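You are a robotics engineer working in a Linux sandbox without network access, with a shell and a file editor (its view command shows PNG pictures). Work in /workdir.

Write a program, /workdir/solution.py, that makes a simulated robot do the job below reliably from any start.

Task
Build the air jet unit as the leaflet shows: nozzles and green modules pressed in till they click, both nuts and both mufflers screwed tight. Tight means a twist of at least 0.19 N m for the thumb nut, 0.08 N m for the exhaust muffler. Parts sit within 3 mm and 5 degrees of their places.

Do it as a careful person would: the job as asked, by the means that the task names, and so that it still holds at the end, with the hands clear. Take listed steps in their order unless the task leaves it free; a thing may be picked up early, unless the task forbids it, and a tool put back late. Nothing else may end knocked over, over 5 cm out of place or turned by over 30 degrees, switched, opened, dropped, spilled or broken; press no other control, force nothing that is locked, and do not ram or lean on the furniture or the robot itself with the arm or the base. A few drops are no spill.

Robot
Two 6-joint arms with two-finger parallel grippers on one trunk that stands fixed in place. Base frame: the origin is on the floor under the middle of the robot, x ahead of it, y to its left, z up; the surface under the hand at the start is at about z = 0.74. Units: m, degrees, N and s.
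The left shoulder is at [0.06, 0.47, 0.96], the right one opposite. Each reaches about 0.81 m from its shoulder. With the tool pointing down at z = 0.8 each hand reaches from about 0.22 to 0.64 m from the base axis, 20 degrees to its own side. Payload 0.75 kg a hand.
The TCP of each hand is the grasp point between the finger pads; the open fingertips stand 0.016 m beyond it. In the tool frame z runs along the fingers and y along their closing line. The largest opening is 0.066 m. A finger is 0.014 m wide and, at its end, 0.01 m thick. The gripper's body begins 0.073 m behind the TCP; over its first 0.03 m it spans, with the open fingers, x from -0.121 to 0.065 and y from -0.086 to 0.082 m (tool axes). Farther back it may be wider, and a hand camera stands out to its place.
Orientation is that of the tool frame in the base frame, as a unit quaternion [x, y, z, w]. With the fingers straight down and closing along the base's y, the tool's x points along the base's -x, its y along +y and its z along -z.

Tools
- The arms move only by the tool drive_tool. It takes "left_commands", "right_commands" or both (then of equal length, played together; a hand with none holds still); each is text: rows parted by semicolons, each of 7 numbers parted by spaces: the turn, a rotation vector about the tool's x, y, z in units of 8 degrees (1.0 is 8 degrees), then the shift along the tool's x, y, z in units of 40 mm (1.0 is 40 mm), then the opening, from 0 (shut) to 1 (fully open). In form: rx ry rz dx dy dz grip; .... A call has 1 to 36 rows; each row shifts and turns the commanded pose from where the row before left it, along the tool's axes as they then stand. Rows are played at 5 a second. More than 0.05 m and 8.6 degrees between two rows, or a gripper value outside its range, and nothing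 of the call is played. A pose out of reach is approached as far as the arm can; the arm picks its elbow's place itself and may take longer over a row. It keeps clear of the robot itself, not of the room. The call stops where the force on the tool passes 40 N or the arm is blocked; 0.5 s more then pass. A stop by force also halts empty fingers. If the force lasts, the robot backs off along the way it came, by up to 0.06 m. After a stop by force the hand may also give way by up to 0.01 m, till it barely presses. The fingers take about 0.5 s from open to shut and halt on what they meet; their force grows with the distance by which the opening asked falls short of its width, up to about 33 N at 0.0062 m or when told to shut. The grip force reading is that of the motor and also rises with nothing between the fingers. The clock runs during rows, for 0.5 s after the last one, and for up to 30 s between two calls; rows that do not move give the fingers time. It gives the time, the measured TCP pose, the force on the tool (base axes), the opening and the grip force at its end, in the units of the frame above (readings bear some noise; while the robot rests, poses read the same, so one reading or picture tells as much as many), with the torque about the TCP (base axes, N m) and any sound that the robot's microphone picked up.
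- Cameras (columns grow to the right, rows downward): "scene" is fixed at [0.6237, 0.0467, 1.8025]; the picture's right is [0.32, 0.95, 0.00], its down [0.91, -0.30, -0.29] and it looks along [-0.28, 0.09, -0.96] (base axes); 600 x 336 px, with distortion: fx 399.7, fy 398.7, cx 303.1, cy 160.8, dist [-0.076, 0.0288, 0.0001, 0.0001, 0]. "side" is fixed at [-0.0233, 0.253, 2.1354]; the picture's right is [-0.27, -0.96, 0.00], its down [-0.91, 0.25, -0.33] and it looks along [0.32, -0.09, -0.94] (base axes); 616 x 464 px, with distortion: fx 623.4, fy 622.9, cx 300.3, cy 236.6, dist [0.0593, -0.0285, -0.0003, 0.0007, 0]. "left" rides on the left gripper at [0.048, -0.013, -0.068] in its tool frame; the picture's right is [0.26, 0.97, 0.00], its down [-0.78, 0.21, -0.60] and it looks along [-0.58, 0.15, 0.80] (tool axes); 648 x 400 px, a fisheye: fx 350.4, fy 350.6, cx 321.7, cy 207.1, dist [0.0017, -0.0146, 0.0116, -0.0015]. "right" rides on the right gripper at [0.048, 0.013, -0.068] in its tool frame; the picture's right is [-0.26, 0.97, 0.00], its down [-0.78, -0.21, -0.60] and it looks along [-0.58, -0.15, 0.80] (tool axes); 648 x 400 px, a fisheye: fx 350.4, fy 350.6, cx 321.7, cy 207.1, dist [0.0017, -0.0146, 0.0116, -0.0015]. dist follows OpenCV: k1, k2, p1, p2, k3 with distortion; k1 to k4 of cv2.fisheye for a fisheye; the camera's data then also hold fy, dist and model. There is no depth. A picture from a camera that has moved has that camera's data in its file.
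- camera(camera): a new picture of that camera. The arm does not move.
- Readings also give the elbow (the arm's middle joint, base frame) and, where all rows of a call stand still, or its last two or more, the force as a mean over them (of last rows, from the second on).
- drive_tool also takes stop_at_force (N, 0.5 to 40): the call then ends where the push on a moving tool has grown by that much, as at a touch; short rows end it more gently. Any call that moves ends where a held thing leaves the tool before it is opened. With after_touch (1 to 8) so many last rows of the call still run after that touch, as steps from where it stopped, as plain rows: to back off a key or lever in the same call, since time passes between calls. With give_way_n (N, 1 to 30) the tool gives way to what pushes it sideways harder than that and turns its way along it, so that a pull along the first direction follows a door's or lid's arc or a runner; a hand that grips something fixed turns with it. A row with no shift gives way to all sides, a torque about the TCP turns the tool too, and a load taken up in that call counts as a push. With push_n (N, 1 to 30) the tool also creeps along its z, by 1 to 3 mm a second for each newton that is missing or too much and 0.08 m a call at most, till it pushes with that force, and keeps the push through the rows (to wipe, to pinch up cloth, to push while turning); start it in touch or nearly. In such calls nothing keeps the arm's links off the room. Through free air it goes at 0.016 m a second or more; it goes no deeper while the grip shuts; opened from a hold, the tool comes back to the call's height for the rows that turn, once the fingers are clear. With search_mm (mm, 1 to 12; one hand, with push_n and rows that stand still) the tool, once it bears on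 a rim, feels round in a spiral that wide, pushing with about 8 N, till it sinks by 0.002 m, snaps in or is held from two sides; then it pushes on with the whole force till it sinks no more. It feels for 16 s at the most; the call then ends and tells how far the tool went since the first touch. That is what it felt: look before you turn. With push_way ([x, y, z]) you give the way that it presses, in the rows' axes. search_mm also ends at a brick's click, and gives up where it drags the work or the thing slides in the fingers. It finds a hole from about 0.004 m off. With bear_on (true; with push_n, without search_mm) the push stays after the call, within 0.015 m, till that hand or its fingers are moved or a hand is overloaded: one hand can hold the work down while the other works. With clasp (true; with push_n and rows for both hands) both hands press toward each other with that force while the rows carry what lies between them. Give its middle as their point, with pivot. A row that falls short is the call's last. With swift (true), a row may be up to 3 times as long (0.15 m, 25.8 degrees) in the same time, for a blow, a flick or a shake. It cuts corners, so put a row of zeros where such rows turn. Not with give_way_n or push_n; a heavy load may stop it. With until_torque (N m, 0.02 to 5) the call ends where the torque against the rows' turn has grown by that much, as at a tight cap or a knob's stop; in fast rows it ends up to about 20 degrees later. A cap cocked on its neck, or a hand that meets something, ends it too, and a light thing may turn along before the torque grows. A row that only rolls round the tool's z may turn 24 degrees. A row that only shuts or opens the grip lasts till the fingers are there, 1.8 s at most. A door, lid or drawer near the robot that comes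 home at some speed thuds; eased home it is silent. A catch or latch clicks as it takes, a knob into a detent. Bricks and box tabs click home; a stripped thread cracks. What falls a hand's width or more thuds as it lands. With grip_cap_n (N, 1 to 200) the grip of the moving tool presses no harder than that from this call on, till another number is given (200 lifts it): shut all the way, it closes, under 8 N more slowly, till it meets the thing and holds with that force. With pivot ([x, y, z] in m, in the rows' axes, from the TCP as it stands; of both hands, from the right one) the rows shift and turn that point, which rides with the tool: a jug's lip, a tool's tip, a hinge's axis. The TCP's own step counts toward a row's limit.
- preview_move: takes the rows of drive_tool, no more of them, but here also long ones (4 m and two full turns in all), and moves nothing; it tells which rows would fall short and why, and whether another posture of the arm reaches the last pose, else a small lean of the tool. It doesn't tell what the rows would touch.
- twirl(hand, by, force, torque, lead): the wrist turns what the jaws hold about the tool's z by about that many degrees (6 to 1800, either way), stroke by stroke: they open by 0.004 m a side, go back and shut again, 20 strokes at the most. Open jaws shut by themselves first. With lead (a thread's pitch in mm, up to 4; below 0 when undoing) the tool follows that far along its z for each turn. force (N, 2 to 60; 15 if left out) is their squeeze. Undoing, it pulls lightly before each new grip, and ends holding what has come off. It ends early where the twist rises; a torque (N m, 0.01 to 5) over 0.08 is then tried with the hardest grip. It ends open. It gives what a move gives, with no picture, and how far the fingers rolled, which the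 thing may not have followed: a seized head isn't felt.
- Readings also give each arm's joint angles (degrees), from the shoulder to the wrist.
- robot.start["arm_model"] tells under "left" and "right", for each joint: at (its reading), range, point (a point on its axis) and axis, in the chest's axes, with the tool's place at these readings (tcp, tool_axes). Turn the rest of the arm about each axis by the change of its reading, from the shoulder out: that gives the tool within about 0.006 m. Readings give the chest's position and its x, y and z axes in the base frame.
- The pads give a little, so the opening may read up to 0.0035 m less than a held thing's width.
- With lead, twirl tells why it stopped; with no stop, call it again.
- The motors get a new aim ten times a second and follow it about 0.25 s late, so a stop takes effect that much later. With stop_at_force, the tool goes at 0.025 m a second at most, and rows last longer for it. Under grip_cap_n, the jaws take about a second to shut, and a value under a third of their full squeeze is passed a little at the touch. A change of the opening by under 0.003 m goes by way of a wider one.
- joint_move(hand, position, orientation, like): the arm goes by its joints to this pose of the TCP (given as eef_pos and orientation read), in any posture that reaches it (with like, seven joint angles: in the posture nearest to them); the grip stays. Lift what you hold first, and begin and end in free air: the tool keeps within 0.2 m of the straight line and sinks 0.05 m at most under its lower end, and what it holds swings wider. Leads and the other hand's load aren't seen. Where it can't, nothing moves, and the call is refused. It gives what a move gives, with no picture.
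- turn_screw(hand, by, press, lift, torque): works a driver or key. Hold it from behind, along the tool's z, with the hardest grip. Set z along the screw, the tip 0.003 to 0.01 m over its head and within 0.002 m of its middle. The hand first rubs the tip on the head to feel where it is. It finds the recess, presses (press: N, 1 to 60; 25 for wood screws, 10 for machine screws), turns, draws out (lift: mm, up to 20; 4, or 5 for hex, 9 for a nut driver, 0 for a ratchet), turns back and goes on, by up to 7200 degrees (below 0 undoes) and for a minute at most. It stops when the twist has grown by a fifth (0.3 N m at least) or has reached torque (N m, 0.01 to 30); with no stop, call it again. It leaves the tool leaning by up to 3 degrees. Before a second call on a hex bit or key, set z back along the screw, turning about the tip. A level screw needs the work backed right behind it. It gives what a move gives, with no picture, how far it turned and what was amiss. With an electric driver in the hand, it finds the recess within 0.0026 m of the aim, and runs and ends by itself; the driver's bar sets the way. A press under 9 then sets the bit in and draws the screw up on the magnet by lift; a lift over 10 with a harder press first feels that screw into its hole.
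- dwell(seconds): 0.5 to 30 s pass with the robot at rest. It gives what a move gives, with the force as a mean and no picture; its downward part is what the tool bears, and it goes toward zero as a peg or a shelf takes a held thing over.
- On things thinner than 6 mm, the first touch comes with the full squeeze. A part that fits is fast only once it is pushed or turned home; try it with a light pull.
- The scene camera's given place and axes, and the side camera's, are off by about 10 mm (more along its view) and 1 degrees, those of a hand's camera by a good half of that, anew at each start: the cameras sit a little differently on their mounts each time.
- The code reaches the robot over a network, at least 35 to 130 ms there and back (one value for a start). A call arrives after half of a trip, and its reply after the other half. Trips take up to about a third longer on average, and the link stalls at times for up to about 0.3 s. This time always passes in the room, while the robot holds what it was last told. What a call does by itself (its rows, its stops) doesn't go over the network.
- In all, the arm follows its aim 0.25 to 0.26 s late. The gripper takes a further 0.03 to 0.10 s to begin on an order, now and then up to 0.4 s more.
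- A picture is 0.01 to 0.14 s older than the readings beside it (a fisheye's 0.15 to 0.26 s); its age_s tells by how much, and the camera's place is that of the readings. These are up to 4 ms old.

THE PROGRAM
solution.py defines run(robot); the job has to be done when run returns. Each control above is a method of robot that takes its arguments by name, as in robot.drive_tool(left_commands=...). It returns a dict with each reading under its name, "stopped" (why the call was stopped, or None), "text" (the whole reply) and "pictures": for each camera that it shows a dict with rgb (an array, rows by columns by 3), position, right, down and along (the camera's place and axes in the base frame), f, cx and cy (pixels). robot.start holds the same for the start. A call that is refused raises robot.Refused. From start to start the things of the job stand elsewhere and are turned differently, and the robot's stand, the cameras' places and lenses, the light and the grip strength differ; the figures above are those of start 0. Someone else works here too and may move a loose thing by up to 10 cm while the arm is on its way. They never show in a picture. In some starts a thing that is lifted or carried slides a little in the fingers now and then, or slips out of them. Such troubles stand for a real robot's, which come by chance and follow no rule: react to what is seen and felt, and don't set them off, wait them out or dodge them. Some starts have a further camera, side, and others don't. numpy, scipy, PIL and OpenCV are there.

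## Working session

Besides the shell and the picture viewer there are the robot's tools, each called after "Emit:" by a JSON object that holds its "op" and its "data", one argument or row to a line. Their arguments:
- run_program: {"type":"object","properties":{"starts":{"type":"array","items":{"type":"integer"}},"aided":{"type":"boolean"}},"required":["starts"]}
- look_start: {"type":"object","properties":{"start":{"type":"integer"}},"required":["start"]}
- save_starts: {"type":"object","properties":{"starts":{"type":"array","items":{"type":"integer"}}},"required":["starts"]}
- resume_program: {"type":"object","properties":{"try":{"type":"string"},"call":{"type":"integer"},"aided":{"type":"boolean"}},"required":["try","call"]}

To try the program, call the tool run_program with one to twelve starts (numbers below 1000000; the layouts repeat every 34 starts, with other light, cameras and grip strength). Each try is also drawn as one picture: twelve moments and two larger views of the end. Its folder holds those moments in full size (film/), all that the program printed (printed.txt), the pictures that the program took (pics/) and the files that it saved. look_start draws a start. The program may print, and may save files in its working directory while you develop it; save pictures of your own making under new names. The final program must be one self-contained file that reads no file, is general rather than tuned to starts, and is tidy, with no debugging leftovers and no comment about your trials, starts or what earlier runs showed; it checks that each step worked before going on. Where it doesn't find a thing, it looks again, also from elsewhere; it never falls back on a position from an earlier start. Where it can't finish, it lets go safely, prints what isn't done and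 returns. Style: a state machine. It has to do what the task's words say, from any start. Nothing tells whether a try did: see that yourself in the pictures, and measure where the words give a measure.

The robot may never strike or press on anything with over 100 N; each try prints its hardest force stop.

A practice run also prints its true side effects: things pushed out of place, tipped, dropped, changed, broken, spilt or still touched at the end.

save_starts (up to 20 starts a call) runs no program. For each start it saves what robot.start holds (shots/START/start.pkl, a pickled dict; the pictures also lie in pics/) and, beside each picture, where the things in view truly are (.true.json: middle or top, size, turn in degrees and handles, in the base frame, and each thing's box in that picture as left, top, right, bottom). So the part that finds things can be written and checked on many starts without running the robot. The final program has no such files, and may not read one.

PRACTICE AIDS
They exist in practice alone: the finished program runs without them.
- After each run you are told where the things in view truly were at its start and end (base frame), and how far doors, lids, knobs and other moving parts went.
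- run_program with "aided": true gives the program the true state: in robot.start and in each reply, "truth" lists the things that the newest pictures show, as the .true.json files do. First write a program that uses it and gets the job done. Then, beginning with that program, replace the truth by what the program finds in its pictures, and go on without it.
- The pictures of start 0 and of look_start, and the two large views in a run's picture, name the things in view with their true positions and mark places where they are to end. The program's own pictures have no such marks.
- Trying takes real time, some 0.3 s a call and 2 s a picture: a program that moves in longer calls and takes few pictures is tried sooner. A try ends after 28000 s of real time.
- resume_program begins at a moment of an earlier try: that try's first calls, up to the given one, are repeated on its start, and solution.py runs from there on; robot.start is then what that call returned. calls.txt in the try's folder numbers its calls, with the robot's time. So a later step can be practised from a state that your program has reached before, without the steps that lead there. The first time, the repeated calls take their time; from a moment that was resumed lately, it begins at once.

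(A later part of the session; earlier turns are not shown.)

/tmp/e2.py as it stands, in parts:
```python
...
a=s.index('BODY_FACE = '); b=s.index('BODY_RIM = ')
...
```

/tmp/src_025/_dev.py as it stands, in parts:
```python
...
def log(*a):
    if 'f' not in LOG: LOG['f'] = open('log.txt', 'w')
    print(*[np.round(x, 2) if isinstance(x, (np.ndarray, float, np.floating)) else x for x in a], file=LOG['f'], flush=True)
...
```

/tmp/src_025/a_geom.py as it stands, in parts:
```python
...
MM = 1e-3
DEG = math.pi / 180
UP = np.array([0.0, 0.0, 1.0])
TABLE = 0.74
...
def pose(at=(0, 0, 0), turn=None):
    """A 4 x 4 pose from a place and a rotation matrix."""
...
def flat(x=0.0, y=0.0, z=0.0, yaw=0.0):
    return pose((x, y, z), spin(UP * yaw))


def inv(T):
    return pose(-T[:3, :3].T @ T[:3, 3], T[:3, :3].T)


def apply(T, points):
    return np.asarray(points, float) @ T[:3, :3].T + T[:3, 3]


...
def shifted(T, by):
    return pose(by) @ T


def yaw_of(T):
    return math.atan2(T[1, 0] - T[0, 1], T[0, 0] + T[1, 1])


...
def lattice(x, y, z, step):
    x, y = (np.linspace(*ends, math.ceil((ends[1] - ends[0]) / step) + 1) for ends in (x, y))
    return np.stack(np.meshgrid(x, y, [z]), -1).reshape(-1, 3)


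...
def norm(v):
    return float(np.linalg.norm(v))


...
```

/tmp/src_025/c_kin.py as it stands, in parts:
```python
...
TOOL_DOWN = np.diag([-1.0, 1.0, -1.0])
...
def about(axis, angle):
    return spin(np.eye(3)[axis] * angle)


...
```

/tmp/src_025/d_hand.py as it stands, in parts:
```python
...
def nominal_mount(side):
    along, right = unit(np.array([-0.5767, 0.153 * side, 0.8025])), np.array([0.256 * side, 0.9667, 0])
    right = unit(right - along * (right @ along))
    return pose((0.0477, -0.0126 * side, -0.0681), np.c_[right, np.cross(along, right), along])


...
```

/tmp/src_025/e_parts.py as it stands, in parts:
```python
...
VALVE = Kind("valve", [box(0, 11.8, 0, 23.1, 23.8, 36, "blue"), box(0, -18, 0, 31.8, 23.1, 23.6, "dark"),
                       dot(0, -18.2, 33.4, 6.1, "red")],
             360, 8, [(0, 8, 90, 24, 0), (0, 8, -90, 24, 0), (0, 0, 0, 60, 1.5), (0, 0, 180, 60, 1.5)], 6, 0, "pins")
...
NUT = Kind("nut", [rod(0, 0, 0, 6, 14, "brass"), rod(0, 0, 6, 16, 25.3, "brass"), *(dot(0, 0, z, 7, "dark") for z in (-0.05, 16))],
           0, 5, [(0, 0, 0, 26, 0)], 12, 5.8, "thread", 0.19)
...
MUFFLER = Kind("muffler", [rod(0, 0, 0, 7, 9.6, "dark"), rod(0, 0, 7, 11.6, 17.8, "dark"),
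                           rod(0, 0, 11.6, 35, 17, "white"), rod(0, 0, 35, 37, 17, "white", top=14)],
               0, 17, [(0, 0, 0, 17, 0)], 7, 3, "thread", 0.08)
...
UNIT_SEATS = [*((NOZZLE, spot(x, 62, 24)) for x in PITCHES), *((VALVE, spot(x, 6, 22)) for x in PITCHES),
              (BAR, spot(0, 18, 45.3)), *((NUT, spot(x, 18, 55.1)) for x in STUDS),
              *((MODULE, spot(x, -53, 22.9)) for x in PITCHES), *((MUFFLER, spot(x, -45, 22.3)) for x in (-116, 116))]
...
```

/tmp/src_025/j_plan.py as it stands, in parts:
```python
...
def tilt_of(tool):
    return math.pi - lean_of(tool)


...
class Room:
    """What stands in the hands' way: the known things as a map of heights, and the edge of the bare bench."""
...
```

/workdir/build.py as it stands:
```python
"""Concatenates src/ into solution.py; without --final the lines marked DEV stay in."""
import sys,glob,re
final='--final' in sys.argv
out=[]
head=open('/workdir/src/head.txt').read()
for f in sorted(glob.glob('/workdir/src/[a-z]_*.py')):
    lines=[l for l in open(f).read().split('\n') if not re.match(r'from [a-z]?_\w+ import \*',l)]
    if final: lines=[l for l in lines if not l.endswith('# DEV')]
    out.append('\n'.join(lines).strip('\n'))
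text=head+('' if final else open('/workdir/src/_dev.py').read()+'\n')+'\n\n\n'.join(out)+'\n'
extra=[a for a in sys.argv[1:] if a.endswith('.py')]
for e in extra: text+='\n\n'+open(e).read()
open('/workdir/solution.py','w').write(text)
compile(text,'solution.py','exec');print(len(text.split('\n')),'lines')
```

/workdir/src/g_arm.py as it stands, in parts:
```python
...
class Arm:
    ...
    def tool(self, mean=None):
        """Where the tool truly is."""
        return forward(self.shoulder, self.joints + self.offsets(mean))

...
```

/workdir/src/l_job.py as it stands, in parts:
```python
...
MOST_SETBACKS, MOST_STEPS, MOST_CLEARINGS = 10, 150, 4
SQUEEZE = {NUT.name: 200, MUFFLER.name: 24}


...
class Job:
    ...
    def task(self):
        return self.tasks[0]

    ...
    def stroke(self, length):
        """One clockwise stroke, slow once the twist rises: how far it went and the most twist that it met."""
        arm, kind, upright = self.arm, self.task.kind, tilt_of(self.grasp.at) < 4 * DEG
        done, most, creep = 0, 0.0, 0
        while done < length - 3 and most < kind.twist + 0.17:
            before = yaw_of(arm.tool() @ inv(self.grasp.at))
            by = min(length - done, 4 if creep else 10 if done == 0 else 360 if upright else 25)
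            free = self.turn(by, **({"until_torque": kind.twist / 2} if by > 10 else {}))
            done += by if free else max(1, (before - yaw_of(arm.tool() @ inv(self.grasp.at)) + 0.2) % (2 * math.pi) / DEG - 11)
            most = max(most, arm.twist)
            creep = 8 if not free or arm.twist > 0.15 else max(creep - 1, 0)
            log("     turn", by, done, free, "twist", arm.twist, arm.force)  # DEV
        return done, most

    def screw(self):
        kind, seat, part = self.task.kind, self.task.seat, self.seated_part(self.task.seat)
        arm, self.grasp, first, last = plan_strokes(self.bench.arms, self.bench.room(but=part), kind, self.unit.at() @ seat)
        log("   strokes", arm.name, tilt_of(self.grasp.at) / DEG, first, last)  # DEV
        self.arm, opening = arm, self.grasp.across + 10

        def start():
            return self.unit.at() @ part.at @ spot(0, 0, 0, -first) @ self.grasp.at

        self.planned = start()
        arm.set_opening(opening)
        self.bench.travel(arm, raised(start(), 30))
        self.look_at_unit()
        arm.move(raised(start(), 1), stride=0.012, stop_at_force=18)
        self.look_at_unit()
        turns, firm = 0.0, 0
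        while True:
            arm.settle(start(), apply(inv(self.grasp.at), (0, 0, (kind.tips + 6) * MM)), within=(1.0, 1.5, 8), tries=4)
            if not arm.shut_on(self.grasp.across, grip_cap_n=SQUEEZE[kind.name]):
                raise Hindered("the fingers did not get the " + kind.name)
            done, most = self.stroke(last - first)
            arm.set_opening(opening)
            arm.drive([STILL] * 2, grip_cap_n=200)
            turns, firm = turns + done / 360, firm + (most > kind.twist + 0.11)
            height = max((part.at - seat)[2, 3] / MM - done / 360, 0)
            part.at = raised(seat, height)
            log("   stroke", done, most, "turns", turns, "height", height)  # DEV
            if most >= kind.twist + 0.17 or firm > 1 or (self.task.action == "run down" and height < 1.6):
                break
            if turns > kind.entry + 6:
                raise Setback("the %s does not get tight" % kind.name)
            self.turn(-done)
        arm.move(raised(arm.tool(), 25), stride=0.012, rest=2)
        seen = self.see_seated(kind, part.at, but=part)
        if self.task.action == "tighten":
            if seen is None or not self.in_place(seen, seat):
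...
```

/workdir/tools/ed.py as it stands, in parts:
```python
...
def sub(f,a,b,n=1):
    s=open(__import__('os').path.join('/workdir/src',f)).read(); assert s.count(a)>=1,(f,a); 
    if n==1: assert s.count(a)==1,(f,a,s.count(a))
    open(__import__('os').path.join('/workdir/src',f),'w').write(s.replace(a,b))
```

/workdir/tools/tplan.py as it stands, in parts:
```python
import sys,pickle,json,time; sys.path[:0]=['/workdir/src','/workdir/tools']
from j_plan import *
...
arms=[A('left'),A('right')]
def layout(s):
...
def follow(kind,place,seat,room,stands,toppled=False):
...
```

```bash
cd /workdir; cat > tools/strokes.py <<'EOF'
import sys,re,glob
only_tilt='-t' in sys.argv
for f in [a for a in sys.argv[1:] if a[0]!='-']:
    cur=None; out=[]; line=''
    for l in open(f+'/log.txt'):
        w=l.split()
        if not w: continue
        if w[0]=='STATE': state=' '.join(w[6:])
        if w[0]=='strokes': cur=[f.split('/')[-1]+' '+state+' '+l.strip()]; out.append((float(w[2]),cur)); line=''
        elif w[0]=='turn': line+='%d:%s '%(float(w[2]),w[5].replace('0.','.'))
        elif w[0]=='stroke': cur.append('    '+line[:330]+' => turns %s h %s'%(w[4],w[6])); line=''
    for t,c in out:
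        if (only_tilt and t<4) or 'run down' in c[0]: continue
        print(c[0]); print('\n'.join(c[1:][-3:]))
EOF
python3 tools/strokes.py -t runs/02[2-5]_start* | head -120
```

```text
022_start45 tighten nut strokes left 6.0 315 470
    10:.04 35:.07 60:.1 85:.1 110:.1 135:.04 155:.04  => turns 5.6 h 0.2
    10:.09 35:.07 60:.06 85:.08 110:.13 135:.16 139:.21 143:.24 147:.28 151:.28 155:.32  => turns 6.03 h 0
    10:.4  => turns 6.06 h 0
022_start45 tighten nut strokes left 6.0 315 470
    10:.43  => turns 0.03 h 0
022_start45 tighten muffler strokes left 30.0 340 455
    10:.06 35:.01 60:.06 85:.06 110:.01 115:.11  => turns 2.56 h 0.44
    10:.02 35:.05 60:.01 85:.0 110:.09 115:.15  => turns 2.88 h 0.12
    10:.13 35:.13 60:.13 85:.15 89:.12 93:.18 97:.17 101:.21 105:.17 109:.26  => turns 3.18 h 0
022_start49 tighten nut strokes left 12.0 260 390
    10:.07 35:.05 60:.06 85:.03 110:.01 130:.06  => turns 5.42 h 0.38
    10:.1 35:.06 60:.03 85:.05 110:.08 130:.07  => turns 5.78 h 0.02
    10:.15 35:.13 60:.09 85:.2 89:.25 93:.3 97:.25 101:.21 105:.18 109:.17 113:.3 117:.36  => turns 6.1 h 0
022_start49 tighten nut strokes left 12.0 255 390
    10:.39  => turns 0.03 h 0
025_start79 tighten nut strokes left 6.0 320 465
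    10:.07 35:.08 60:.06 85:.05 110:.0 135:.05 145:.05  => turns 5.24 h 0.56
    10:.05 35:.08 60:.11 85:.1 110:.04 135:.1 145:.11  => turns 5.64 h 0.16
    10:.11 35:.18 39:.19 43:.24 47:.25 51:.32 55:.28 59:.25 63:.17 67:.13 71:.12 75:.31 79:.36 83:.37  => turns 5.87 h 0
025_start79 tighten nut strokes left 6.0 320 465
    10:.13 35:.23 39:.18 43:.13 47:.11 51:.17 55:.36  => turns 0.15 h 0
025_start83 tighten nut strokes left 12.0 255 390
    10:.02 35:.07 60:.03 85:.04 110:.07 135:.08  => turns 5.62 h 0.18
    10:.06 35:.08 60:.11 85:.04 110:.02 135:.16  => turns 5.99 h 0
    10:.17 14:.11 18:.15 22:.22 26:.25 30:.29 34:.25 38:.33 42:.35 46:.37  => turns 6.12 h 0
025_start83 tighten nut strokes left 12.0 255 390
    10:.3 14:.28 18:.3 22:.24 26:.21 30:.09 34:.13 38:.07 42:.23 46:.31 50:.22 54:.22 58:.24 62:.13 66:.13 70:.18 74:.27 78:.05 79:.02 83:.02 87:.02 91:.07 95:.01 99:.04 103:.04 107:.07 111:.06 135:.02  => turns 0.38 h 0
    10:.31 14:.33 18:.25 22:.25 26:.18 30:.18 34:.14 38:.11 42:.11 46:.28 50:.29 54:.22 58:.21 62:.04 66:.09 70:.18 74:.25 78:.19 82:-.05 83:.0 87:.03 91:.05 95:.05 99:.07 103:.05 107:.05 111:.04 115:.03 135:.06  => turns 0.75 h 0
025_start95 tighten nut strokes left 36.0 150 275
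    10:.05 35:.05 60:-.04 85:.02 110:.01 125:.14  => turns 0.35 h 0.95
    10:.04 35:.15 39:.17 43:.14 47:.09 51:.08 55:.07 59:.05 63:.12 67:.13 71:.08 96:.15 100:.11 104:.2 108:.18 112:.31 116:.14 120:.29 124:.31  => turns 0.69 h 0.6
    10:.19 14:.08 18:.09 22:.07 26:.16 30:.11 34:.17 38:.13 42:.15 46:.22 50:.11 54:.2 58:.18 62:.22 66:.15 70:.18 74:.1 78:.17 82:.13 86:.22 90:.22 94:.23 98:.23 102:.22 106:.25 110:.35 114:.25 118:.31 122:.26  => turns 1.03 h 0.26
025_start97 tighten nut strokes left 12.0 250 390
    10:.02 35:.0 60:.03 85:.05 110:.01 135:.05 140:.11  => turns 5.44 h 0.36
    10:.04 35:.07 60:.0 85:.07 110:.06 135:.03 140:-.01  => turns 5.83 h 0
    10:.11 35:.14 60:.28 64:.34 68:.31 72:.37  => turns 6.03 h 0
025_start97 tighten nut strokes left 12.0 250 395
    10:.32 14:.28 18:.28 22:.25 26:.2 30:.17 34:.03 38:.17 42:.26 46:.33 50:.27 54:.22 58:.21 62:.16 66:.11 70:.07 74:.2 78:.29 82:.27 86:.25 90:.18 94:.15 98:.15 102:.1 106:.19 110:.28 114:.28 118:.24 122:.22 126:.21 130:.12 134:.15 138:.09 142:.22  => turns 0.39 h 0
    10:.28 14:.31 18:.23 22:.17 26:.13 30:.09 34:.08 38:.12 42:.23 46:.21 50:.22 54:.01 58:.03 62:.09 66:.1 70:.03 74:-.05 78:-.0 82:-.0 94:.01 98:.05 102:.01 106:.03 110:-.01 114:.03 118:-.01 122:.0 126:.04 145:.08  => turns 0.8 h 0
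025_start97 tighten nut strokes left 12.0 250 395
    10:.31 14:.3 18:.26 22:.2 26:.17 30:.18 34:.13 38:.27 42:.34 46:.3 50:.28 54:.23 58:.21 62:.18 66:.14 70:.1 74:.26 78:.36 82:.3 86:.24 90:.23 94:.18 98:.1 102:.11 106:.22 110:.3 114:.33 118:.25 122:.22 126:.14 130:.12 134:.08 138:.15 142:.26  => turns 0.39 h 0
025_start97 tighten nut strokes left 12.0 250 395
    10:.27 14:.26 18:.24 22:.23 26:.18 30:.12 34:.09 38:.27 42:.37  => turns 0.12 h 0
```

```bash
cd /workdir; cat > /tmp/e2.py <<'EOF'
import sys; sys.path.insert(0,'/workdir/tools')
from ed import sub
sub('l_job.py','''SQUEEZE = {NUT.name: 200, MUFFLER.name: 24}
''','''# The squeeze (N), and the twists (N m, with the wrist's friction) that mean tight: in two strokes, or in one.
Screwing = namedtuple("Screwing", "squeeze firm strong")
SCREWING = {NUT.name: Screwing(200, NUT.twist + 0.08, NUT.twist + 0.17), MUFFLER.name: Screwing(24, MUFFLER.twist + 0.11, MUFFLER.twist + 0.17)}
''')
sub('l_job.py','''        """One clockwise stroke, slow once the twist rises: how far it went and the most twist that it met."""
        arm, kind, upright = self.arm, self.task.kind, tilt_of(self.grasp.at) < 4 * DEG
        done, most, creep = 0, 0.0, 0
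        while done < length - 3 and most < kind.twist + 0.17:
            before = yaw_of(arm.tool() @ inv(self.grasp.at))
            by = min(length - done, 4 if creep else 10 if done == 0 else 360 if upright else 25)
''','''        """One clockwise stroke, slow once the twist rises, and ended where the fingers slip: its length and its most twist.

        Late in the stroke of a leaning hand, the joints' friction reads like twist and isn't counted.
        """
        arm, kind, plumb = self.arm, self.task.kind, tilt_of(self.grasp.at) < 4 * DEG
        limits, done, most, creep, slips = SCREWING[kind.name], 0, 0.0, 0, 0
        while done < length - 3 and slips < 5 and arm.width / MM > self.grasp.across - 5:
            before = yaw_of(arm.tool() @ inv(self.grasp.at))
            by = min(length - done, 4 if creep else 10 if done == 0 else 360 if plumb else 25)
''')
sub('l_job.py','''            most = max(most, arm.twist)
''','''            most = max(most, arm.twist) if plumb or done < 62 else most
            slips += 5 if arm.twist >= limits.strong else arm.twist > limits.firm
''')
sub('l_job.py','''        self.arm, opening = arm, self.grasp.across + 10
''','''        self.arm, opening, limits = arm, self.grasp.across + 10, SCREWING[kind.name]
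''')
sub('l_job.py','grip_cap_n=SQUEEZE[kind.name]','grip_cap_n=limits.squeeze')
sub('l_job.py','firm + (most > kind.twist + 0.11)','firm + (most > limits.firm)')
sub('l_job.py','if most >= kind.twist + 0.17 or firm > 1','if most >= limits.strong or firm > 1')
EOF
python3 /tmp/e2.py; python3 build.py; grep -h "shut" runs/025_start8[36]/log.txt | awk '{print int($2)}' | sort -n | uniq -c; cat tools/tplan.py | head -60; cat src/j_plan.py
```

```text
2383 lines
      2 0
     10 12
      6 13
     14 15
      7 16
      2 17
      6 18
      6 19
      9 23
     37 24
     10 25
      2 26
      1 27
      1 59
import sys,pickle,json,time; sys.path[:0]=['/workdir/src','/workdir/tools']
from j_plan import *
import i_find; i_find.log=lambda *a:None
from truth import things
class A:
    failed_at = []
    def __init__(s,n): s.name=n;s.side=SIDES[n];s.shoulder=np.array([.06,.47*SIDES[n],.96])
    def offsets(s): return np.zeros(6)
arms=[A('left'),A('right')]
def layout(s):
    T=things(s);g=lambda n:[flat(*t['centre'][:2],TABLE,t['yaw']*DEG) for t in T if t['name']==n]
    M=g('valve manifold')[0]@spot(0,-2.5,0);nz=g('air nozzle');tray=flat(*np.mean([a[:3,3] for a in nz],0),yaw_of(nz[0])+math.pi)
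    parts=[(k,tray@a) for k,a in TRAY_SEATS]+[(VALVE,a) for a in g('solenoid valve')]+[(BAR,a) for a in g('clamp bar')]+[(NUT,a) for a in g('thumb nut')]
    d=pickle.load(open(f'/workdir/shots/{s}/start.pkl','rb'));p=Picture(d['pictures']['scene'])
    c=[a for a in sightings(p,p.given,(),Thing(Belief(),NUT),.6) if norm((a-parts[-1][1])[:2,3])>.04]
    parts.append((NUT,c[0] if c else tray@spot(110,0,0)))
    fixed=[Body(MANIFOLD.solids,M),Body(TRAY.solids,tray)]
    pts=corners_of(fixed+[Body(k.solids,a) for k,a in parts])
    m=np.zeros(BENCH_SHAPE,np.uint8);cv2.fillConvexPoly(m,convex_patch(pts),1,shift=4)
    P=bench_points(TABLE);tab=(cv2.dilate(m,disc(.03))>0)|((P[...,0]>pts[:,0].min())&(P[...,0]<.70)&(P[...,1]>-.3)&(P[...,1]<.62))
    st=P[::10,::10][cv2.erode(tab.astype(np.uint8),disc(.016))[::10,::10]>0]
    return M,tray,parts,fixed,airspace_over(tab.astype(np.uint8)),[pose(p) for p in st if p[0]<.62]
def follow(kind,place,seat,room,stands,toppled=False):
    R=Route(arms,room,kind,seat,stands,toppled);txt=''
    for hop in range(6):
        pr,arm,g,tw=R.pick(place)
        if pr>3 and place[2,3]<.76 and kind in (BAR,NUT,VALVE):
            r=min((r for a in arms for r in (rakes if kind is BAR else tugs)(a,R,place)),key=lambda r:r.price,default=None)
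            if r and r.price<pr: txt+='(%.1f rake %.1f %s%d %.0f)'%(pr,r.price,r.arm.name[0],round(tilt_of(r.start)/DEG),norm((r.end-r.start)[:3,3])/MM); place=r.leaves; continue
        if hop==0: txt='%.1f'%pr
        if not np.isfinite(pr): break
        _,place,done=R.drop(arm,g);txt+='%s%d%s'%(arm.name[0].upper(),round(tilt_of(g.at)/DEG),('*' if g.price else '')+('' if done else '~' if lean_of(place)>.2 else '^' if place[2,3]>.75 else '_'))
        if done: break
    return txt
if __name__=='__main__':
  only=[a for a in sys.argv[1:] if not a.isdigit()]
  for s in [int(a) for a in sys.argv[1:] if a.isdigit()]:
    M,tray,parts,fixed,air,st=layout(s);out=[];t0=time.time();rng=np.random.default_rng(s)
    for kind,seat in UNIT_SEATS:
        cand=[i for i,(k,a) in enumerate(parts) if k is kind];i=min(cand,key=lambda i:norm(parts[i][1][:2,3]-arms[0].shoulder[:2]));place=parts.pop(i)[1]
        room=Room(fixed+[Body(k.solids,a) for k,a in parts],air)
        stands=st+([M@l for l in UNIT_LEDGES] if kind not in(VALVE,BAR) else [])
        if 'fall' in only:
            if len(cand)==2 or kind is BAR:
                rest=level_rests(kind)[rng.integers(1,len(level_rests(kind)))] if kind is not NOZZLE and kind is not MUFFLER else lying_rests(kind)[0]
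                at=flat(*place[:2,3],TABLE+(.0139 if kind in(NOZZLE,MODULE,MUFFLER) else 0),rng.uniform(0,6.3))@rest
                t1=time.time(); out.append(kind.name[:2]+'[%d]'%(lean_of(at)/DEG+.5)+follow(kind,at,M@seat,room,stands,True)+'(%.0fs)'%(time.time()-t1))
        elif not only or kind.name in only: out.append(kind.name[:2]+follow(kind,place,M@seat,room,stands))
        fixed.append(Body(kind.solids,M@seat))
    print(s,' '.join(out),'%.0fs'%(time.time()-t0),flush=True)
from i_lost import *


# --------------------------------------------------------------- planning

TILTS = (0, 6, 12, 18, 24, 30, 36, 42, 48)
PICK_PLAY, DROP_PLAY = 14, 6
MARGINS = ((0, np.inf), (2, 8.0), (4, 1.0), (8, 0.3), (14, 0.1))
HOP = 1.0
BAR_SWING = 236 ** 2 / 12

Grasp = namedtuple("Grasp", "at across price")


def grasp_at(kind, hold, tilt):
    """The tool's pose in a part's frame, leaning about the closing line so as to reach farther."""
    x, y, yaw, across, price = hold
    lowest = 8 * math.cos(tilt) + 7 * abs(math.sin(tilt))
    at = spot(x, y, kind.tips + lowest, yaw) @ pose(turn=TOOL_DOWN @ about(1, -tilt)) @ spot(0, 0, -8)
    return Grasp(at, across, price)


def rolled_grasp(kind, hold, tilt, gap):
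    """A grasp from the side or from below, with the fingertips a gap (mm) over what the part lies or stands on."""
    x, y, yaw, across, price = hold
    corners = apply(inv(spot(x, y, 0, yaw)), corners_of([Body(kind.solids, np.eye(4))])) / MM
    c, s = abs(math.cos(tilt)), abs(math.sin(tilt))
    depth = min(8, ((corners[:, 0] * np.sign(tilt)).max() - gap - 7 * c) / max(s, 0.01))
    clear = depth * c + 7 * s + gap
    z = max(kind.solids, key=lambda solid: solid.radius).middle[2] / MM - (7 - depth) * s * math.cos(tilt)
    if c > 0.5:
        z = max(z, clear) if math.cos(tilt) > 0 else min(z, corners[:, 2].max() - clear)
    at = spot(x, y, z, yaw) @ pose(turn=TOOL_DOWN @ about(1, -tilt)) @ spot(0, 0, depth - TIP_Z)
    return Grasp(at, across, price + gap - 1.3)


def rolled_grasps(kind):
    angles = [(side * tilt, 1.3) for tilt in (40, 50, 70, 90, 110, 130, 140, 160, 180) for side in (1, -1)]
    return [rolled_grasp(kind, hold, tilt * DEG, gap) for hold in kind.holds for tilt, gap in angles + [(90, 3.5), (-90, 3.5)]]


def grasps_of(kind):
    return [grasp_at(kind, hold, tilt * DEG) for hold in kind.holds for tilt in TILTS]


def twins_of(kind):
    """The turns after which a part fits as before."""
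    return np.array([spot(0, 0, 0, yaw) for yaw in range(0, 360, kind.turns or 15)])


def tilt_of(tool):
    return math.pi - lean_of(tool)


# The left gripper's underside, in its tool frame: the rail, the bracket behind it, the camera before it, and the wrist.
BODY_FACE = np.vstack([lattice((-21, 21), (-86, 86), -70, 14), lattice((33, 33), (-30, 30), -91, 14),
                       lattice((-96, -40), (-32, 32), -78, 16), lattice((35, 35), (-35, 35), -130, 14),
                       *(lattice((x, x), (-32, 32), z, 16) for x, z in ((-108, -85), (-121, -97), (-121, -120))),
                       *(lattice((x, x), (-31, -3), z, 10) for x, z in ((33, -77), (44, -73), (55, -66), (67, -76)))]) * MM
BODY_RIM = np.array([(x, side * y, z) for x, y, low in ((-121, 40, -97), (-45, 86, -73), (45, 86, -73), (68, 30, -73))
                     for side in (-1, 1) for z in (low, low - 30)]) * MM
WRIST_RIM = lattice((-45, 45), (-45, 45), -215, 90) * MM


def hand_points(arm, opening):
    """Points on the fingers' skin and on the gripper's underside, for an opening in mm."""
    points = []
    for back in (0, 8, 16, 24, 34, 46, 60):
        half, thick = max(7, 5 + 0.34 * back), max(10, 2 + 0.48 * back)
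        ring = lattice((-half, half), (opening / 2, opening / 2 + thick), TIP_Z - back, 14)
        points += [ring, ring * [1, -1, 1]]
    return np.vstack([np.vstack(points) * MM, BODY_FACE * [1, arm.side, 1]])


def spread_out(poses, points):
    """Each of the points in each of the poses."""
    poses = poses.astype(np.float32)
    return (poses[:, :3, :3] @ points.T.astype(np.float32) + poses[:, :3, 3:]).transpose(0, 2, 1)


class Room:
    """What stands in the hands' way: the known things as a map of heights, and the edge of the bare bench."""

    def __init__(self, bodies, airspace):
        self.airspace = airspace.ravel()
        top = np.full(BENCH_SHAPE, TABLE, np.float32)
        for corners in sorted((apply(at, s.corners) for solids, at in bodies for s in solids), key=lambda c: c[:, 2].max()):
            cv2.fillConvexPoly(top, convex_patch(corners), float(corners[:, 2].max() + MM), shift=4)
        self.tops = [(cv2.dilate(top, disc(margin * MM)).ravel(), price) for margin, price in MARGINS]
        self.ceiling = top.max()

    def crowding(self, poses, points):
        """The price of bringing these points so near the known things, for each pose."""
        spread = spread_out(poses, points)
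        which, low = np.nonzero(spread[..., 2] < self.ceiling)
        spread = spread[which, low]
        cells, price = cell_of(spread), np.zeros(len(poses))
        for top, dearness in self.tops:
            price[np.unique(which[top[cells] > spread[:, 2]])] += dearness
        return price

    def standing(self, kind, poses):
        """The price of a part's standing in each of these poses."""
        corners = corners_of([Body(kind.solids, np.eye(4))]) / MM
        low, high = corners.min(0), corners.max(0)
        points = np.vstack([lattice(*zip(low[:2] - 2, high[:2] + 2), z, 8) for z in np.linspace(low[2], high[2], 3)]) * MM
        return self.crowding(pose(UP * 3.5 * MM) @ poses, points) + 10 * ramp(self.overhang(poses, points), 0, 0.03)

    def overhang(self, poses, points=BODY_RIM):
        """How far the gripper stands out beyond the bare bench; the leaflet behind it leans away."""
        rim = spread_out(poses, points)
        rim[..., 0] -= 0.25 * (rim[..., 2] - TABLE)
        return -self.airspace[cell_of(rim)].min(1)

    def price(self, arm, poses, opening):
        """How awkward each of these tool poses is for an arm; inf where it can't be taken."""
        span = span_of(arm.shoulder, poses)
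        price = np.full(len(poses), np.inf)
        near = np.flatnonzero((span < 0.597) & (poses[:, 2, 2] < -math.cos(56 * DEG)) & (np.abs(poses[:, 2, 1]) < 0.42))
        q = inverse(arm.shoulder, poses[near]) - arm.offsets()
        elbow_out = np.sin(q[:, 1]) * np.sin(q[:, 0]) * arm.side * UPPER_ARM[2] * (q[:, 1] < 0)
        q = np.abs(q) / DEG
        able = ((q[:, 1:5] < (69.7, 84, 70, 120)).all(1) & (q[:, 4] > 14) & (q[:, 5] < np.minimum(166, 172 - q[:, 3]))
                & (elbow_out < 0.085) & (self.overhang(poses[near], WRIST_RIM) < np.maximum(self.overhang(poses[near]), 0)))
        near, q = near[able], q[able]
        rim = spread_out(poses[near], BODY_RIM)
        price[near] = (0.5 * ramp(span[near], 0.58, 0.597) ** 2 + 0.1 * (q[:, 5] / 180) ** 2 + 0.3 * ramp(q[:, 4], 30, 14)
                       + 7 * ramp(q[:, 1], 66, 69.7) ** 2
                       + self.crowding(poses[near], hand_points(arm, opening))
                       + (np.maximum(self.overhang(poses[near]) + 0.02, 0) / 0.03) ** 2
                       + 3 * ramp(rim[..., 0].min(1), 0.22, 0.17))
        for failed in arm.failed_at:
            price += 2.0 * (np.abs(poses - failed)[:, :3].max(1) < (0.3, 0.3, 0.07, 0.015)).all(1)
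        return price


class Route:
    """The cheapest way for a part into its seat: directly, or set down and taken anew on the way.

    A part that has toppled is rolled upright by quarter turns, with the hand leaning to one side and then to the other.
    """

    def __init__(self, arms, room, kind, seat, places, toppled=False):
        self.arms, self.room, self.kind, self.seat = arms, room, kind, seat
        self.grasps, self.twins = grasps_of(kind), twins_of(kind)
        stands = [place @ spot(0, 0, 0, yaw) for place in places for yaw in range(0, kind.turns or 1, 15)]
        if toppled:
            self.grasps += rolled_grasps(kind)
            lying = [spot(0, 0, 0, yaw) @ rest for rest in lying_rests(kind) for yaw in range(0, 360, 30)]
            stands += [place @ rest for place in places[::3] if place[2, 3] < TABLE + MM for rest in lying]
        stands = np.array(stands).reshape(-1, 4, 4)
        self.stands = stands[room.standing(kind, stands) < 0.35]
        self.direct = {arm: np.array([self.seating(arm, grasp).min() for grasp in self.grasps]) for arm in arms}
        self.onward, self.from_stand = self.direct, None

    def prices(self, arm, places, grasp, play):
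        """The price of a grasp on a part at each of these places, for each of its twins."""
        poses = (places[:, None] @ (self.twins @ grasp.at)).reshape(-1, 4, 4)
        price = self.room.price(arm, poses, min(grasp.across + play, FULL_OPENING / MM))
        price += 0.25 * (np.arccos(np.clip(-poses[:, 2, 2], -1, 1)) / (30 * DEG)) ** 2 + (poses[:, 2, 1] / 0.15) ** 2
        return price.reshape(len(places), -1) + grasp.price

    def seating(self, arm, grasp):
        """Seating wants an upright hand, and rather the one that knows the manifold."""
        let_go_at = self.seat @ spot(0, 0, 0 if self.kind.fastening == "click" else min(self.kind.entry, 6))
        return (self.prices(arm, let_go_at[None], grasp, DROP_PLAY)[0] + 2 * grasp.price
                + (tilt_of(grasp.at) / (18 * DEG)) ** 2 + (0.7 if arm is not self.arms[0] else 0))

    def allow_stands(self):
        """Works out what it costs to go on from each stand, and so with each grasp."""
        at_stand = {arm: np.array([self.prices(arm, self.stands, grasp, PICK_PLAY).min(1) for grasp in self.grasps])
                    for arm in self.arms}
        for _ in range(5):
            self.from_stand = HOP + np.min([(at_stand[arm] + self.onward[arm][:, None]).min(0) for arm in self.arms], axis=0)
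            self.onward = {arm: np.minimum(self.direct[arm], (at_stand[arm] + self.from_stand).min(1)) for arm in self.arms}

    def pick(self, place):
        """The best way to take the part from a place: price, arm, grasp, and the twin turn that it is taken by."""
        taking = {arm: np.array([self.prices(arm, place[None], grasp, PICK_PLAY)[0] for grasp in self.grasps])
                  for arm in self.arms}

        def best():
            totals = [(taking[arm] + self.onward[arm][:, None], arm) for arm in self.arms]
            total, arm = min(totals, key=lambda pair: pair[0].min())
            k, twin = np.unravel_index(total.argmin(), total.shape)
            return total.min(), arm, self.grasps[k], self.twins[twin]

        if best()[0] > HOP and self.from_stand is None and len(self.stands):
            self.allow_stands()
        return best()

    def drop(self, arm, grasp, aside=False):
        """Where to bring the part with the grasp that it is held by: price, place, and whether that is its seat."""
        price = self.seating(arm, grasp) + (np.inf if aside else 0)
        choice = (price.min(), self.seat @ self.twins[price.argmin()], True)
        if choice[0] > HOP and len(self.stands):
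            if self.from_stand is None:
                self.allow_stands()
            price = self.prices(arm, self.stands, grasp, DROP_PLAY) + self.from_stand[:, None]
            k, twin = np.unravel_index(price.argmin(), price.shape)
            if price.min() < choice[0]:
                choice = (price.min(), self.stands[k] @ self.twins[twin], False)
        return choice


Haul = namedtuple("Haul", "price arm opening start end leaves")


def reaching_hands(arm, point, turns):
    """Tool poses that lean out toward a point, each with the lowest edge of its fingertips at the origin."""
    out = point - arm.shoulder
    return np.array([flat(yaw=math.atan2(out[1], out[0]) + turn * DEG) @ pose(turn=TOOL_DOWN @ about(1, -tilt * DEG)) @ spot(-7, 0, -TIP_Z)
                     for tilt in (*TILTS[2:], 54) for turn in turns])


def best_haul(arm, route, opening, starts, price, pull, passes):
    """The best of some starts for a straight pull, during which the part passes through some poses."""
    price = price + route.room.standing(route.kind, np.array(passes)).sum()
    for share in (0.5, 1):
        price = price + route.room.price(arm, pose(pull * share) @ starts, opening)
    k = price.argmin()
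    onward = route.pick(passes[-1])[0] if price[k] < np.inf else 0
    return Haul(HOP + price[k] + onward, arm, opening, starts[k], shifted(starts[k], pull), passes[-1])


def rakes(arm, route, lies):
    """Ways of drawing a far bar nearer by one end, with shut fingers set behind it; it swings about its far part."""
    bar = Room([Body(BAR.solids, lies)], route.room.airspace)
    at = flat(*apply(lies, middle_of(BAR))[:2], TABLE, math.atan2(lies[1, 0], lies[0, 0]))
    near, side = np.sign(apply(inv(at), arm.shoulder)[:2])
    hands = reaching_hands(arm, at[:3, 3], (-30, -15, 0, 15, 30))
    for x, behind in itertools.product(near * np.array([60, 90, 104]), (26, 32, 42)):
        starts, pivot = pose(apply(at, (x * MM, -side * behind * MM, 3 * MM))) @ hands, -BAR_SWING / x
        price = bar.crowding(starts, hand_points(arm, 0)) + route.room.price(arm, starts, 0) + 0.5 * (abs(x) > 100)
        for pull in (30, 50, 70, 90) if price.min() < np.inf else ():
            swung = [at @ spot(pivot, 0, 0, share * side * math.atan(pull / (x - pivot)) / DEG) @ spot(-pivot, 0, 0) for share in (0.5, 1)]
            yield best_haul(arm, route, 0, starts, price, at[:3, 1] * side * (behind + pull - 16) * MM, swung)


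def tugs(arm, route, lies):
    """Ways of pinching a far part with the very fingertips, however it lies, and dragging it nearer."""
    part, size = Room([Body(route.kind.solids, lies)], route.room.airspace), max(solid.radius for solid in route.kind.solids)
    hands, ways = reaching_hands(arm, lies[:3, 3], range(-60, 61, 10)), []
    for solid in [solid for solid in route.kind.solids if solid.radius > 0.7 * size]:
        middle, widths = apply(lies, solid.middle), np.ptp(apply(lies, solid.corners) @ hands[:, :3, 1].T, axis=0)
        tips = hands[:, :3, 3] + hands[:, :3, 2] * TIP_Z * MM
        for depth, opening in itertools.product((6, 0), (42, 54, 66)):
            starts = hands.copy()
            starts[:, :2, 3] += middle[:2] - tips[:, :2] + unit(hands[:, :2, 2]) * depth * MM
            starts[:, 2, 3] += np.maximum(middle[2] - tips[:, 2], TABLE + 3 * MM)
            price = part.crowding(starts, hand_points(arm, opening)) + route.room.price(arm, starts, opening)
            ways.append((opening, starts, price + (widths - widths.min()) / (8 * MM) + 2.5 - depth / 4))
    opening, starts, price = min(ways, key=lambda way: way[2].min())
    inward = unit((arm.shoulder - lies[:3, 3]) * [1, 1, 0])
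    for turn, length in itertools.product((0, -35, 35, -70, 70), (0.03, 0.06, 0.09)) if price.min() < np.inf else ():
        pull = about(2, turn * DEG) @ inward * length
        yield best_haul(arm, route, opening, starts, price, pull, [shifted(lies, pull * share) for share in (0.5, 1)])


Strokes = namedtuple("Strokes", "arm grasp first last")


def arcs(arm, room, seat, grasp):
    """The stretches of clockwise turn about a seat, in degrees, through which an arm can keep a grasp."""
    turns = np.arange(0, 720, 5)
    poses = np.array([seat @ spot(0, 0, 0, -turn) @ grasp.at for turn in turns])
    able = np.r_[False, room.price(arm, poses, grasp.across + 10) < 6, False]
    ends = np.flatnonzero(np.diff(able)).reshape(-1, 2)
    return [(turns[first], turns[last - 1]) for first, last in ends]


def plan_strokes(arms, room, kind, seat):
    """The way of working a threaded part with the longest strokes; an upright hand need only roll."""
    plans = [((last - first) * (0.9 if arm is not arms[0] else 1) / (1 + (tilt > 0) + tilt / 20), Strokes(arm, grasp, first, last))
             for tilt, grasp in zip(TILTS, grasps_of(kind)) for arm in arms for first, last in arcs(arm, room, seat, grasp)
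             if last - first >= 30]
    if not plans:
        raise Setback("no hand can turn the " + kind.name)
    return max(plans, key=lambda plan: plan[0])[1]
```

```bash
cd /workdir; cat > /tmp/tv.py <<'EOF'
import sys; sys.path[:0]=['/workdir/src','/workdir/tools']
from tplan import *
from d_hand import *
M,tray,parts,fixed,air,st=layout(22)
arm=arms[0]
def view(point,height,roll=0,pitch=0,leans=(0,12,24,-15,-30)):
    out, turn = point - arm.shoulder, about(2, roll * DEG) @ TOOL_DOWN @ about(1, pitch * DEG)
    shifts, poses, price,L = lattice((-0.3, 0.3), (-0.3, 0.3), 0, 0.02), [], [],[]
    for lean in leans:
        ideal = pose(turn=about(1, -lean * DEG)) @ pose(turn[:, 0] * [0.035, 0.035, 0] + UP * height, turn)
        ideal[:3, 3] *= height / ideal[2, 3]
        poses += [shifted(flat(*point[:2], TABLE, math.atan2(out[1], out[0])) @ ideal, shift) for shift in shifts]
        price += [(norm(shift) / 0.06) ** 2 + (lean / 20) ** 2 for shift in shifts]; L+=[(lean,*shift[:2]) for shift in shifts]
    price = Room([], air).price(arm, np.array(poses), 66) + price
    k=price.argmin(); cam=poses[k]@nominal_mount(1); p=apply(inv(cam),point)
    th=math.atan2(norm(p[:2]),p[2]); uv=350*th*p[:2]/norm(p[:2])+[322,207]
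    return np.round(price[k],1),np.round(L[k],2),uv.round()
for p in [(0.231,0.431),(0.25,0.3),(0.22,0.5),(0.27,0.45),(0.2,0.2),(0.25,0.1),(0.3,0.55)]:
    P=np.array([*p,TABLE])
    for roll in (0,70): print(p,roll,view(P,.15,roll,leans=(0,12,24)),view(P,.15,roll))
    seat=[a for k,a in UNIT_SEATS if k is VALVE][0]
    print('   ',[follow(VALVE,flat(*p,TABLE,y*DEG),M@seat,Room(fixed,air),st) for y in (0,90,200)])
EOF
python3 /tmp/tv.py
```

```text
(0.231, 0.431) 0 (np.float64(2.7), array([0.  , 0.08, 0.  ]), array([311., -12.])) (np.float64(1.0), array([-15.  ,   0.04,   0.  ]), array([310.,  50.]))
(0.231, 0.431) 70 (np.float64(3.0), array([0., 0., 0.]), array([308., 111.])) (np.float64(1.3), array([-15.  ,   0.04,   0.  ]), array([363.,  89.]))
    ['3.7L0', '4.7L0_L0', '3.7L0']
(0.25, 0.3) 0 (np.float64(2.2), array([0.  , 0.08, 0.  ]), array([246.,   5.])) (np.float64(1.1), array([-15.  ,   0.04,   0.  ]), array([279.,  58.]))
(0.25, 0.3) 70 (np.float64(1.9), array([0.  , 0.08, 0.  ]), array([397.,  25.])) (np.float64(1.0), array([-15.  ,   0.04,   0.  ]), array([348.,  66.]))
    ['inf', 'inf', 'inf']
(0.22, 0.5) 0 (np.float64(3.0), array([0., 0., 0.]), array([308., 111.])) (np.float64(1.4), array([-15.  ,   0.04,   0.  ]), array([335.,  56.]))
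(0.22, 0.5) 70 (np.float64(2.8), array([0. , 0.1, 0. ]), array([451., 128.])) (np.float64(1.0), array([-15.  ,   0.04,   0.  ]), array([364., 111.]))
    ['4.2L6', '4.8L0_L0', '3.7L0']
(0.27, 0.45) 0 (np.float64(1.0), array([0.  , 0.06, 0.  ]), array([323.,  22.])) (np.float64(0.6), array([-15.,   0.,   0.]), array([308., 112.]))
(0.27, 0.45) 70 (np.float64(1.1), array([0.  , 0.06, 0.  ]), array([398.,  97.])) (np.float64(0.6), array([-15.,   0.,   0.]), array([308., 110.]))
    ['2.8L0', '3.2L0_L0', '3.2L0']
(0.2, 0.2) 0 (np.float64(3.0), array([0., 0., 0.]), array([308., 111.])) (np.float64(3.0), array([0., 0., 0.]), array([308., 111.]))
(0.2, 0.2) 70 (np.float64(3.0), array([0., 0., 0.]), array([308., 111.])) (np.float64(3.0), array([0., 0., 0.]), array([308., 111.]))
    ['7.8L0*_L0', '3.6L0', '(inf rake 27.4 l12 90)L0']
(0.25, 0.1) 0 (np.float64(2.0), array([0.  , 0.08, 0.  ]), array([212.,  36.])) (np.float64(1.6), array([-15.  ,   0.06,   0.  ]), array([238.,  53.]))
(0.25, 0.1) 70 (np.float64(1.8), array([0.  , 0.08, 0.  ]), array([358.,  -2.])) (np.float64(1.6), array([-15.  ,   0.04,   0.  ]), array([330.,  55.]))
    ['inf', 'inf', 'inf']
(0.3, 0.55) 0 (np.float64(0.8), array([ 0.  ,  0.04, -0.02]), array([369.,  79.])) (np.float64(0.8), array([ 0.  ,  0.04, -0.02]), array([369.,  79.]))
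(0.3, 0.55) 70 (np.float64(0.6), array([ 0.  ,  0.02, -0.04]), array([324., 167.])) (np.float64(0.6), array([ 0.  ,  0.02, -0.04]), array([324., 167.]))
    ['2.8L0_L0', '3.2L0_L0', '1.6L0']
```

```bash
cd /workdir; python3 build.py; cp solution.py /tmp/sol_026.py; rm -rf /tmp/src_026; cp -r src /tmp/src_026; python3 -m pyflakes solution.py 2>/dev/null | head
```

```text
2383 lines
```

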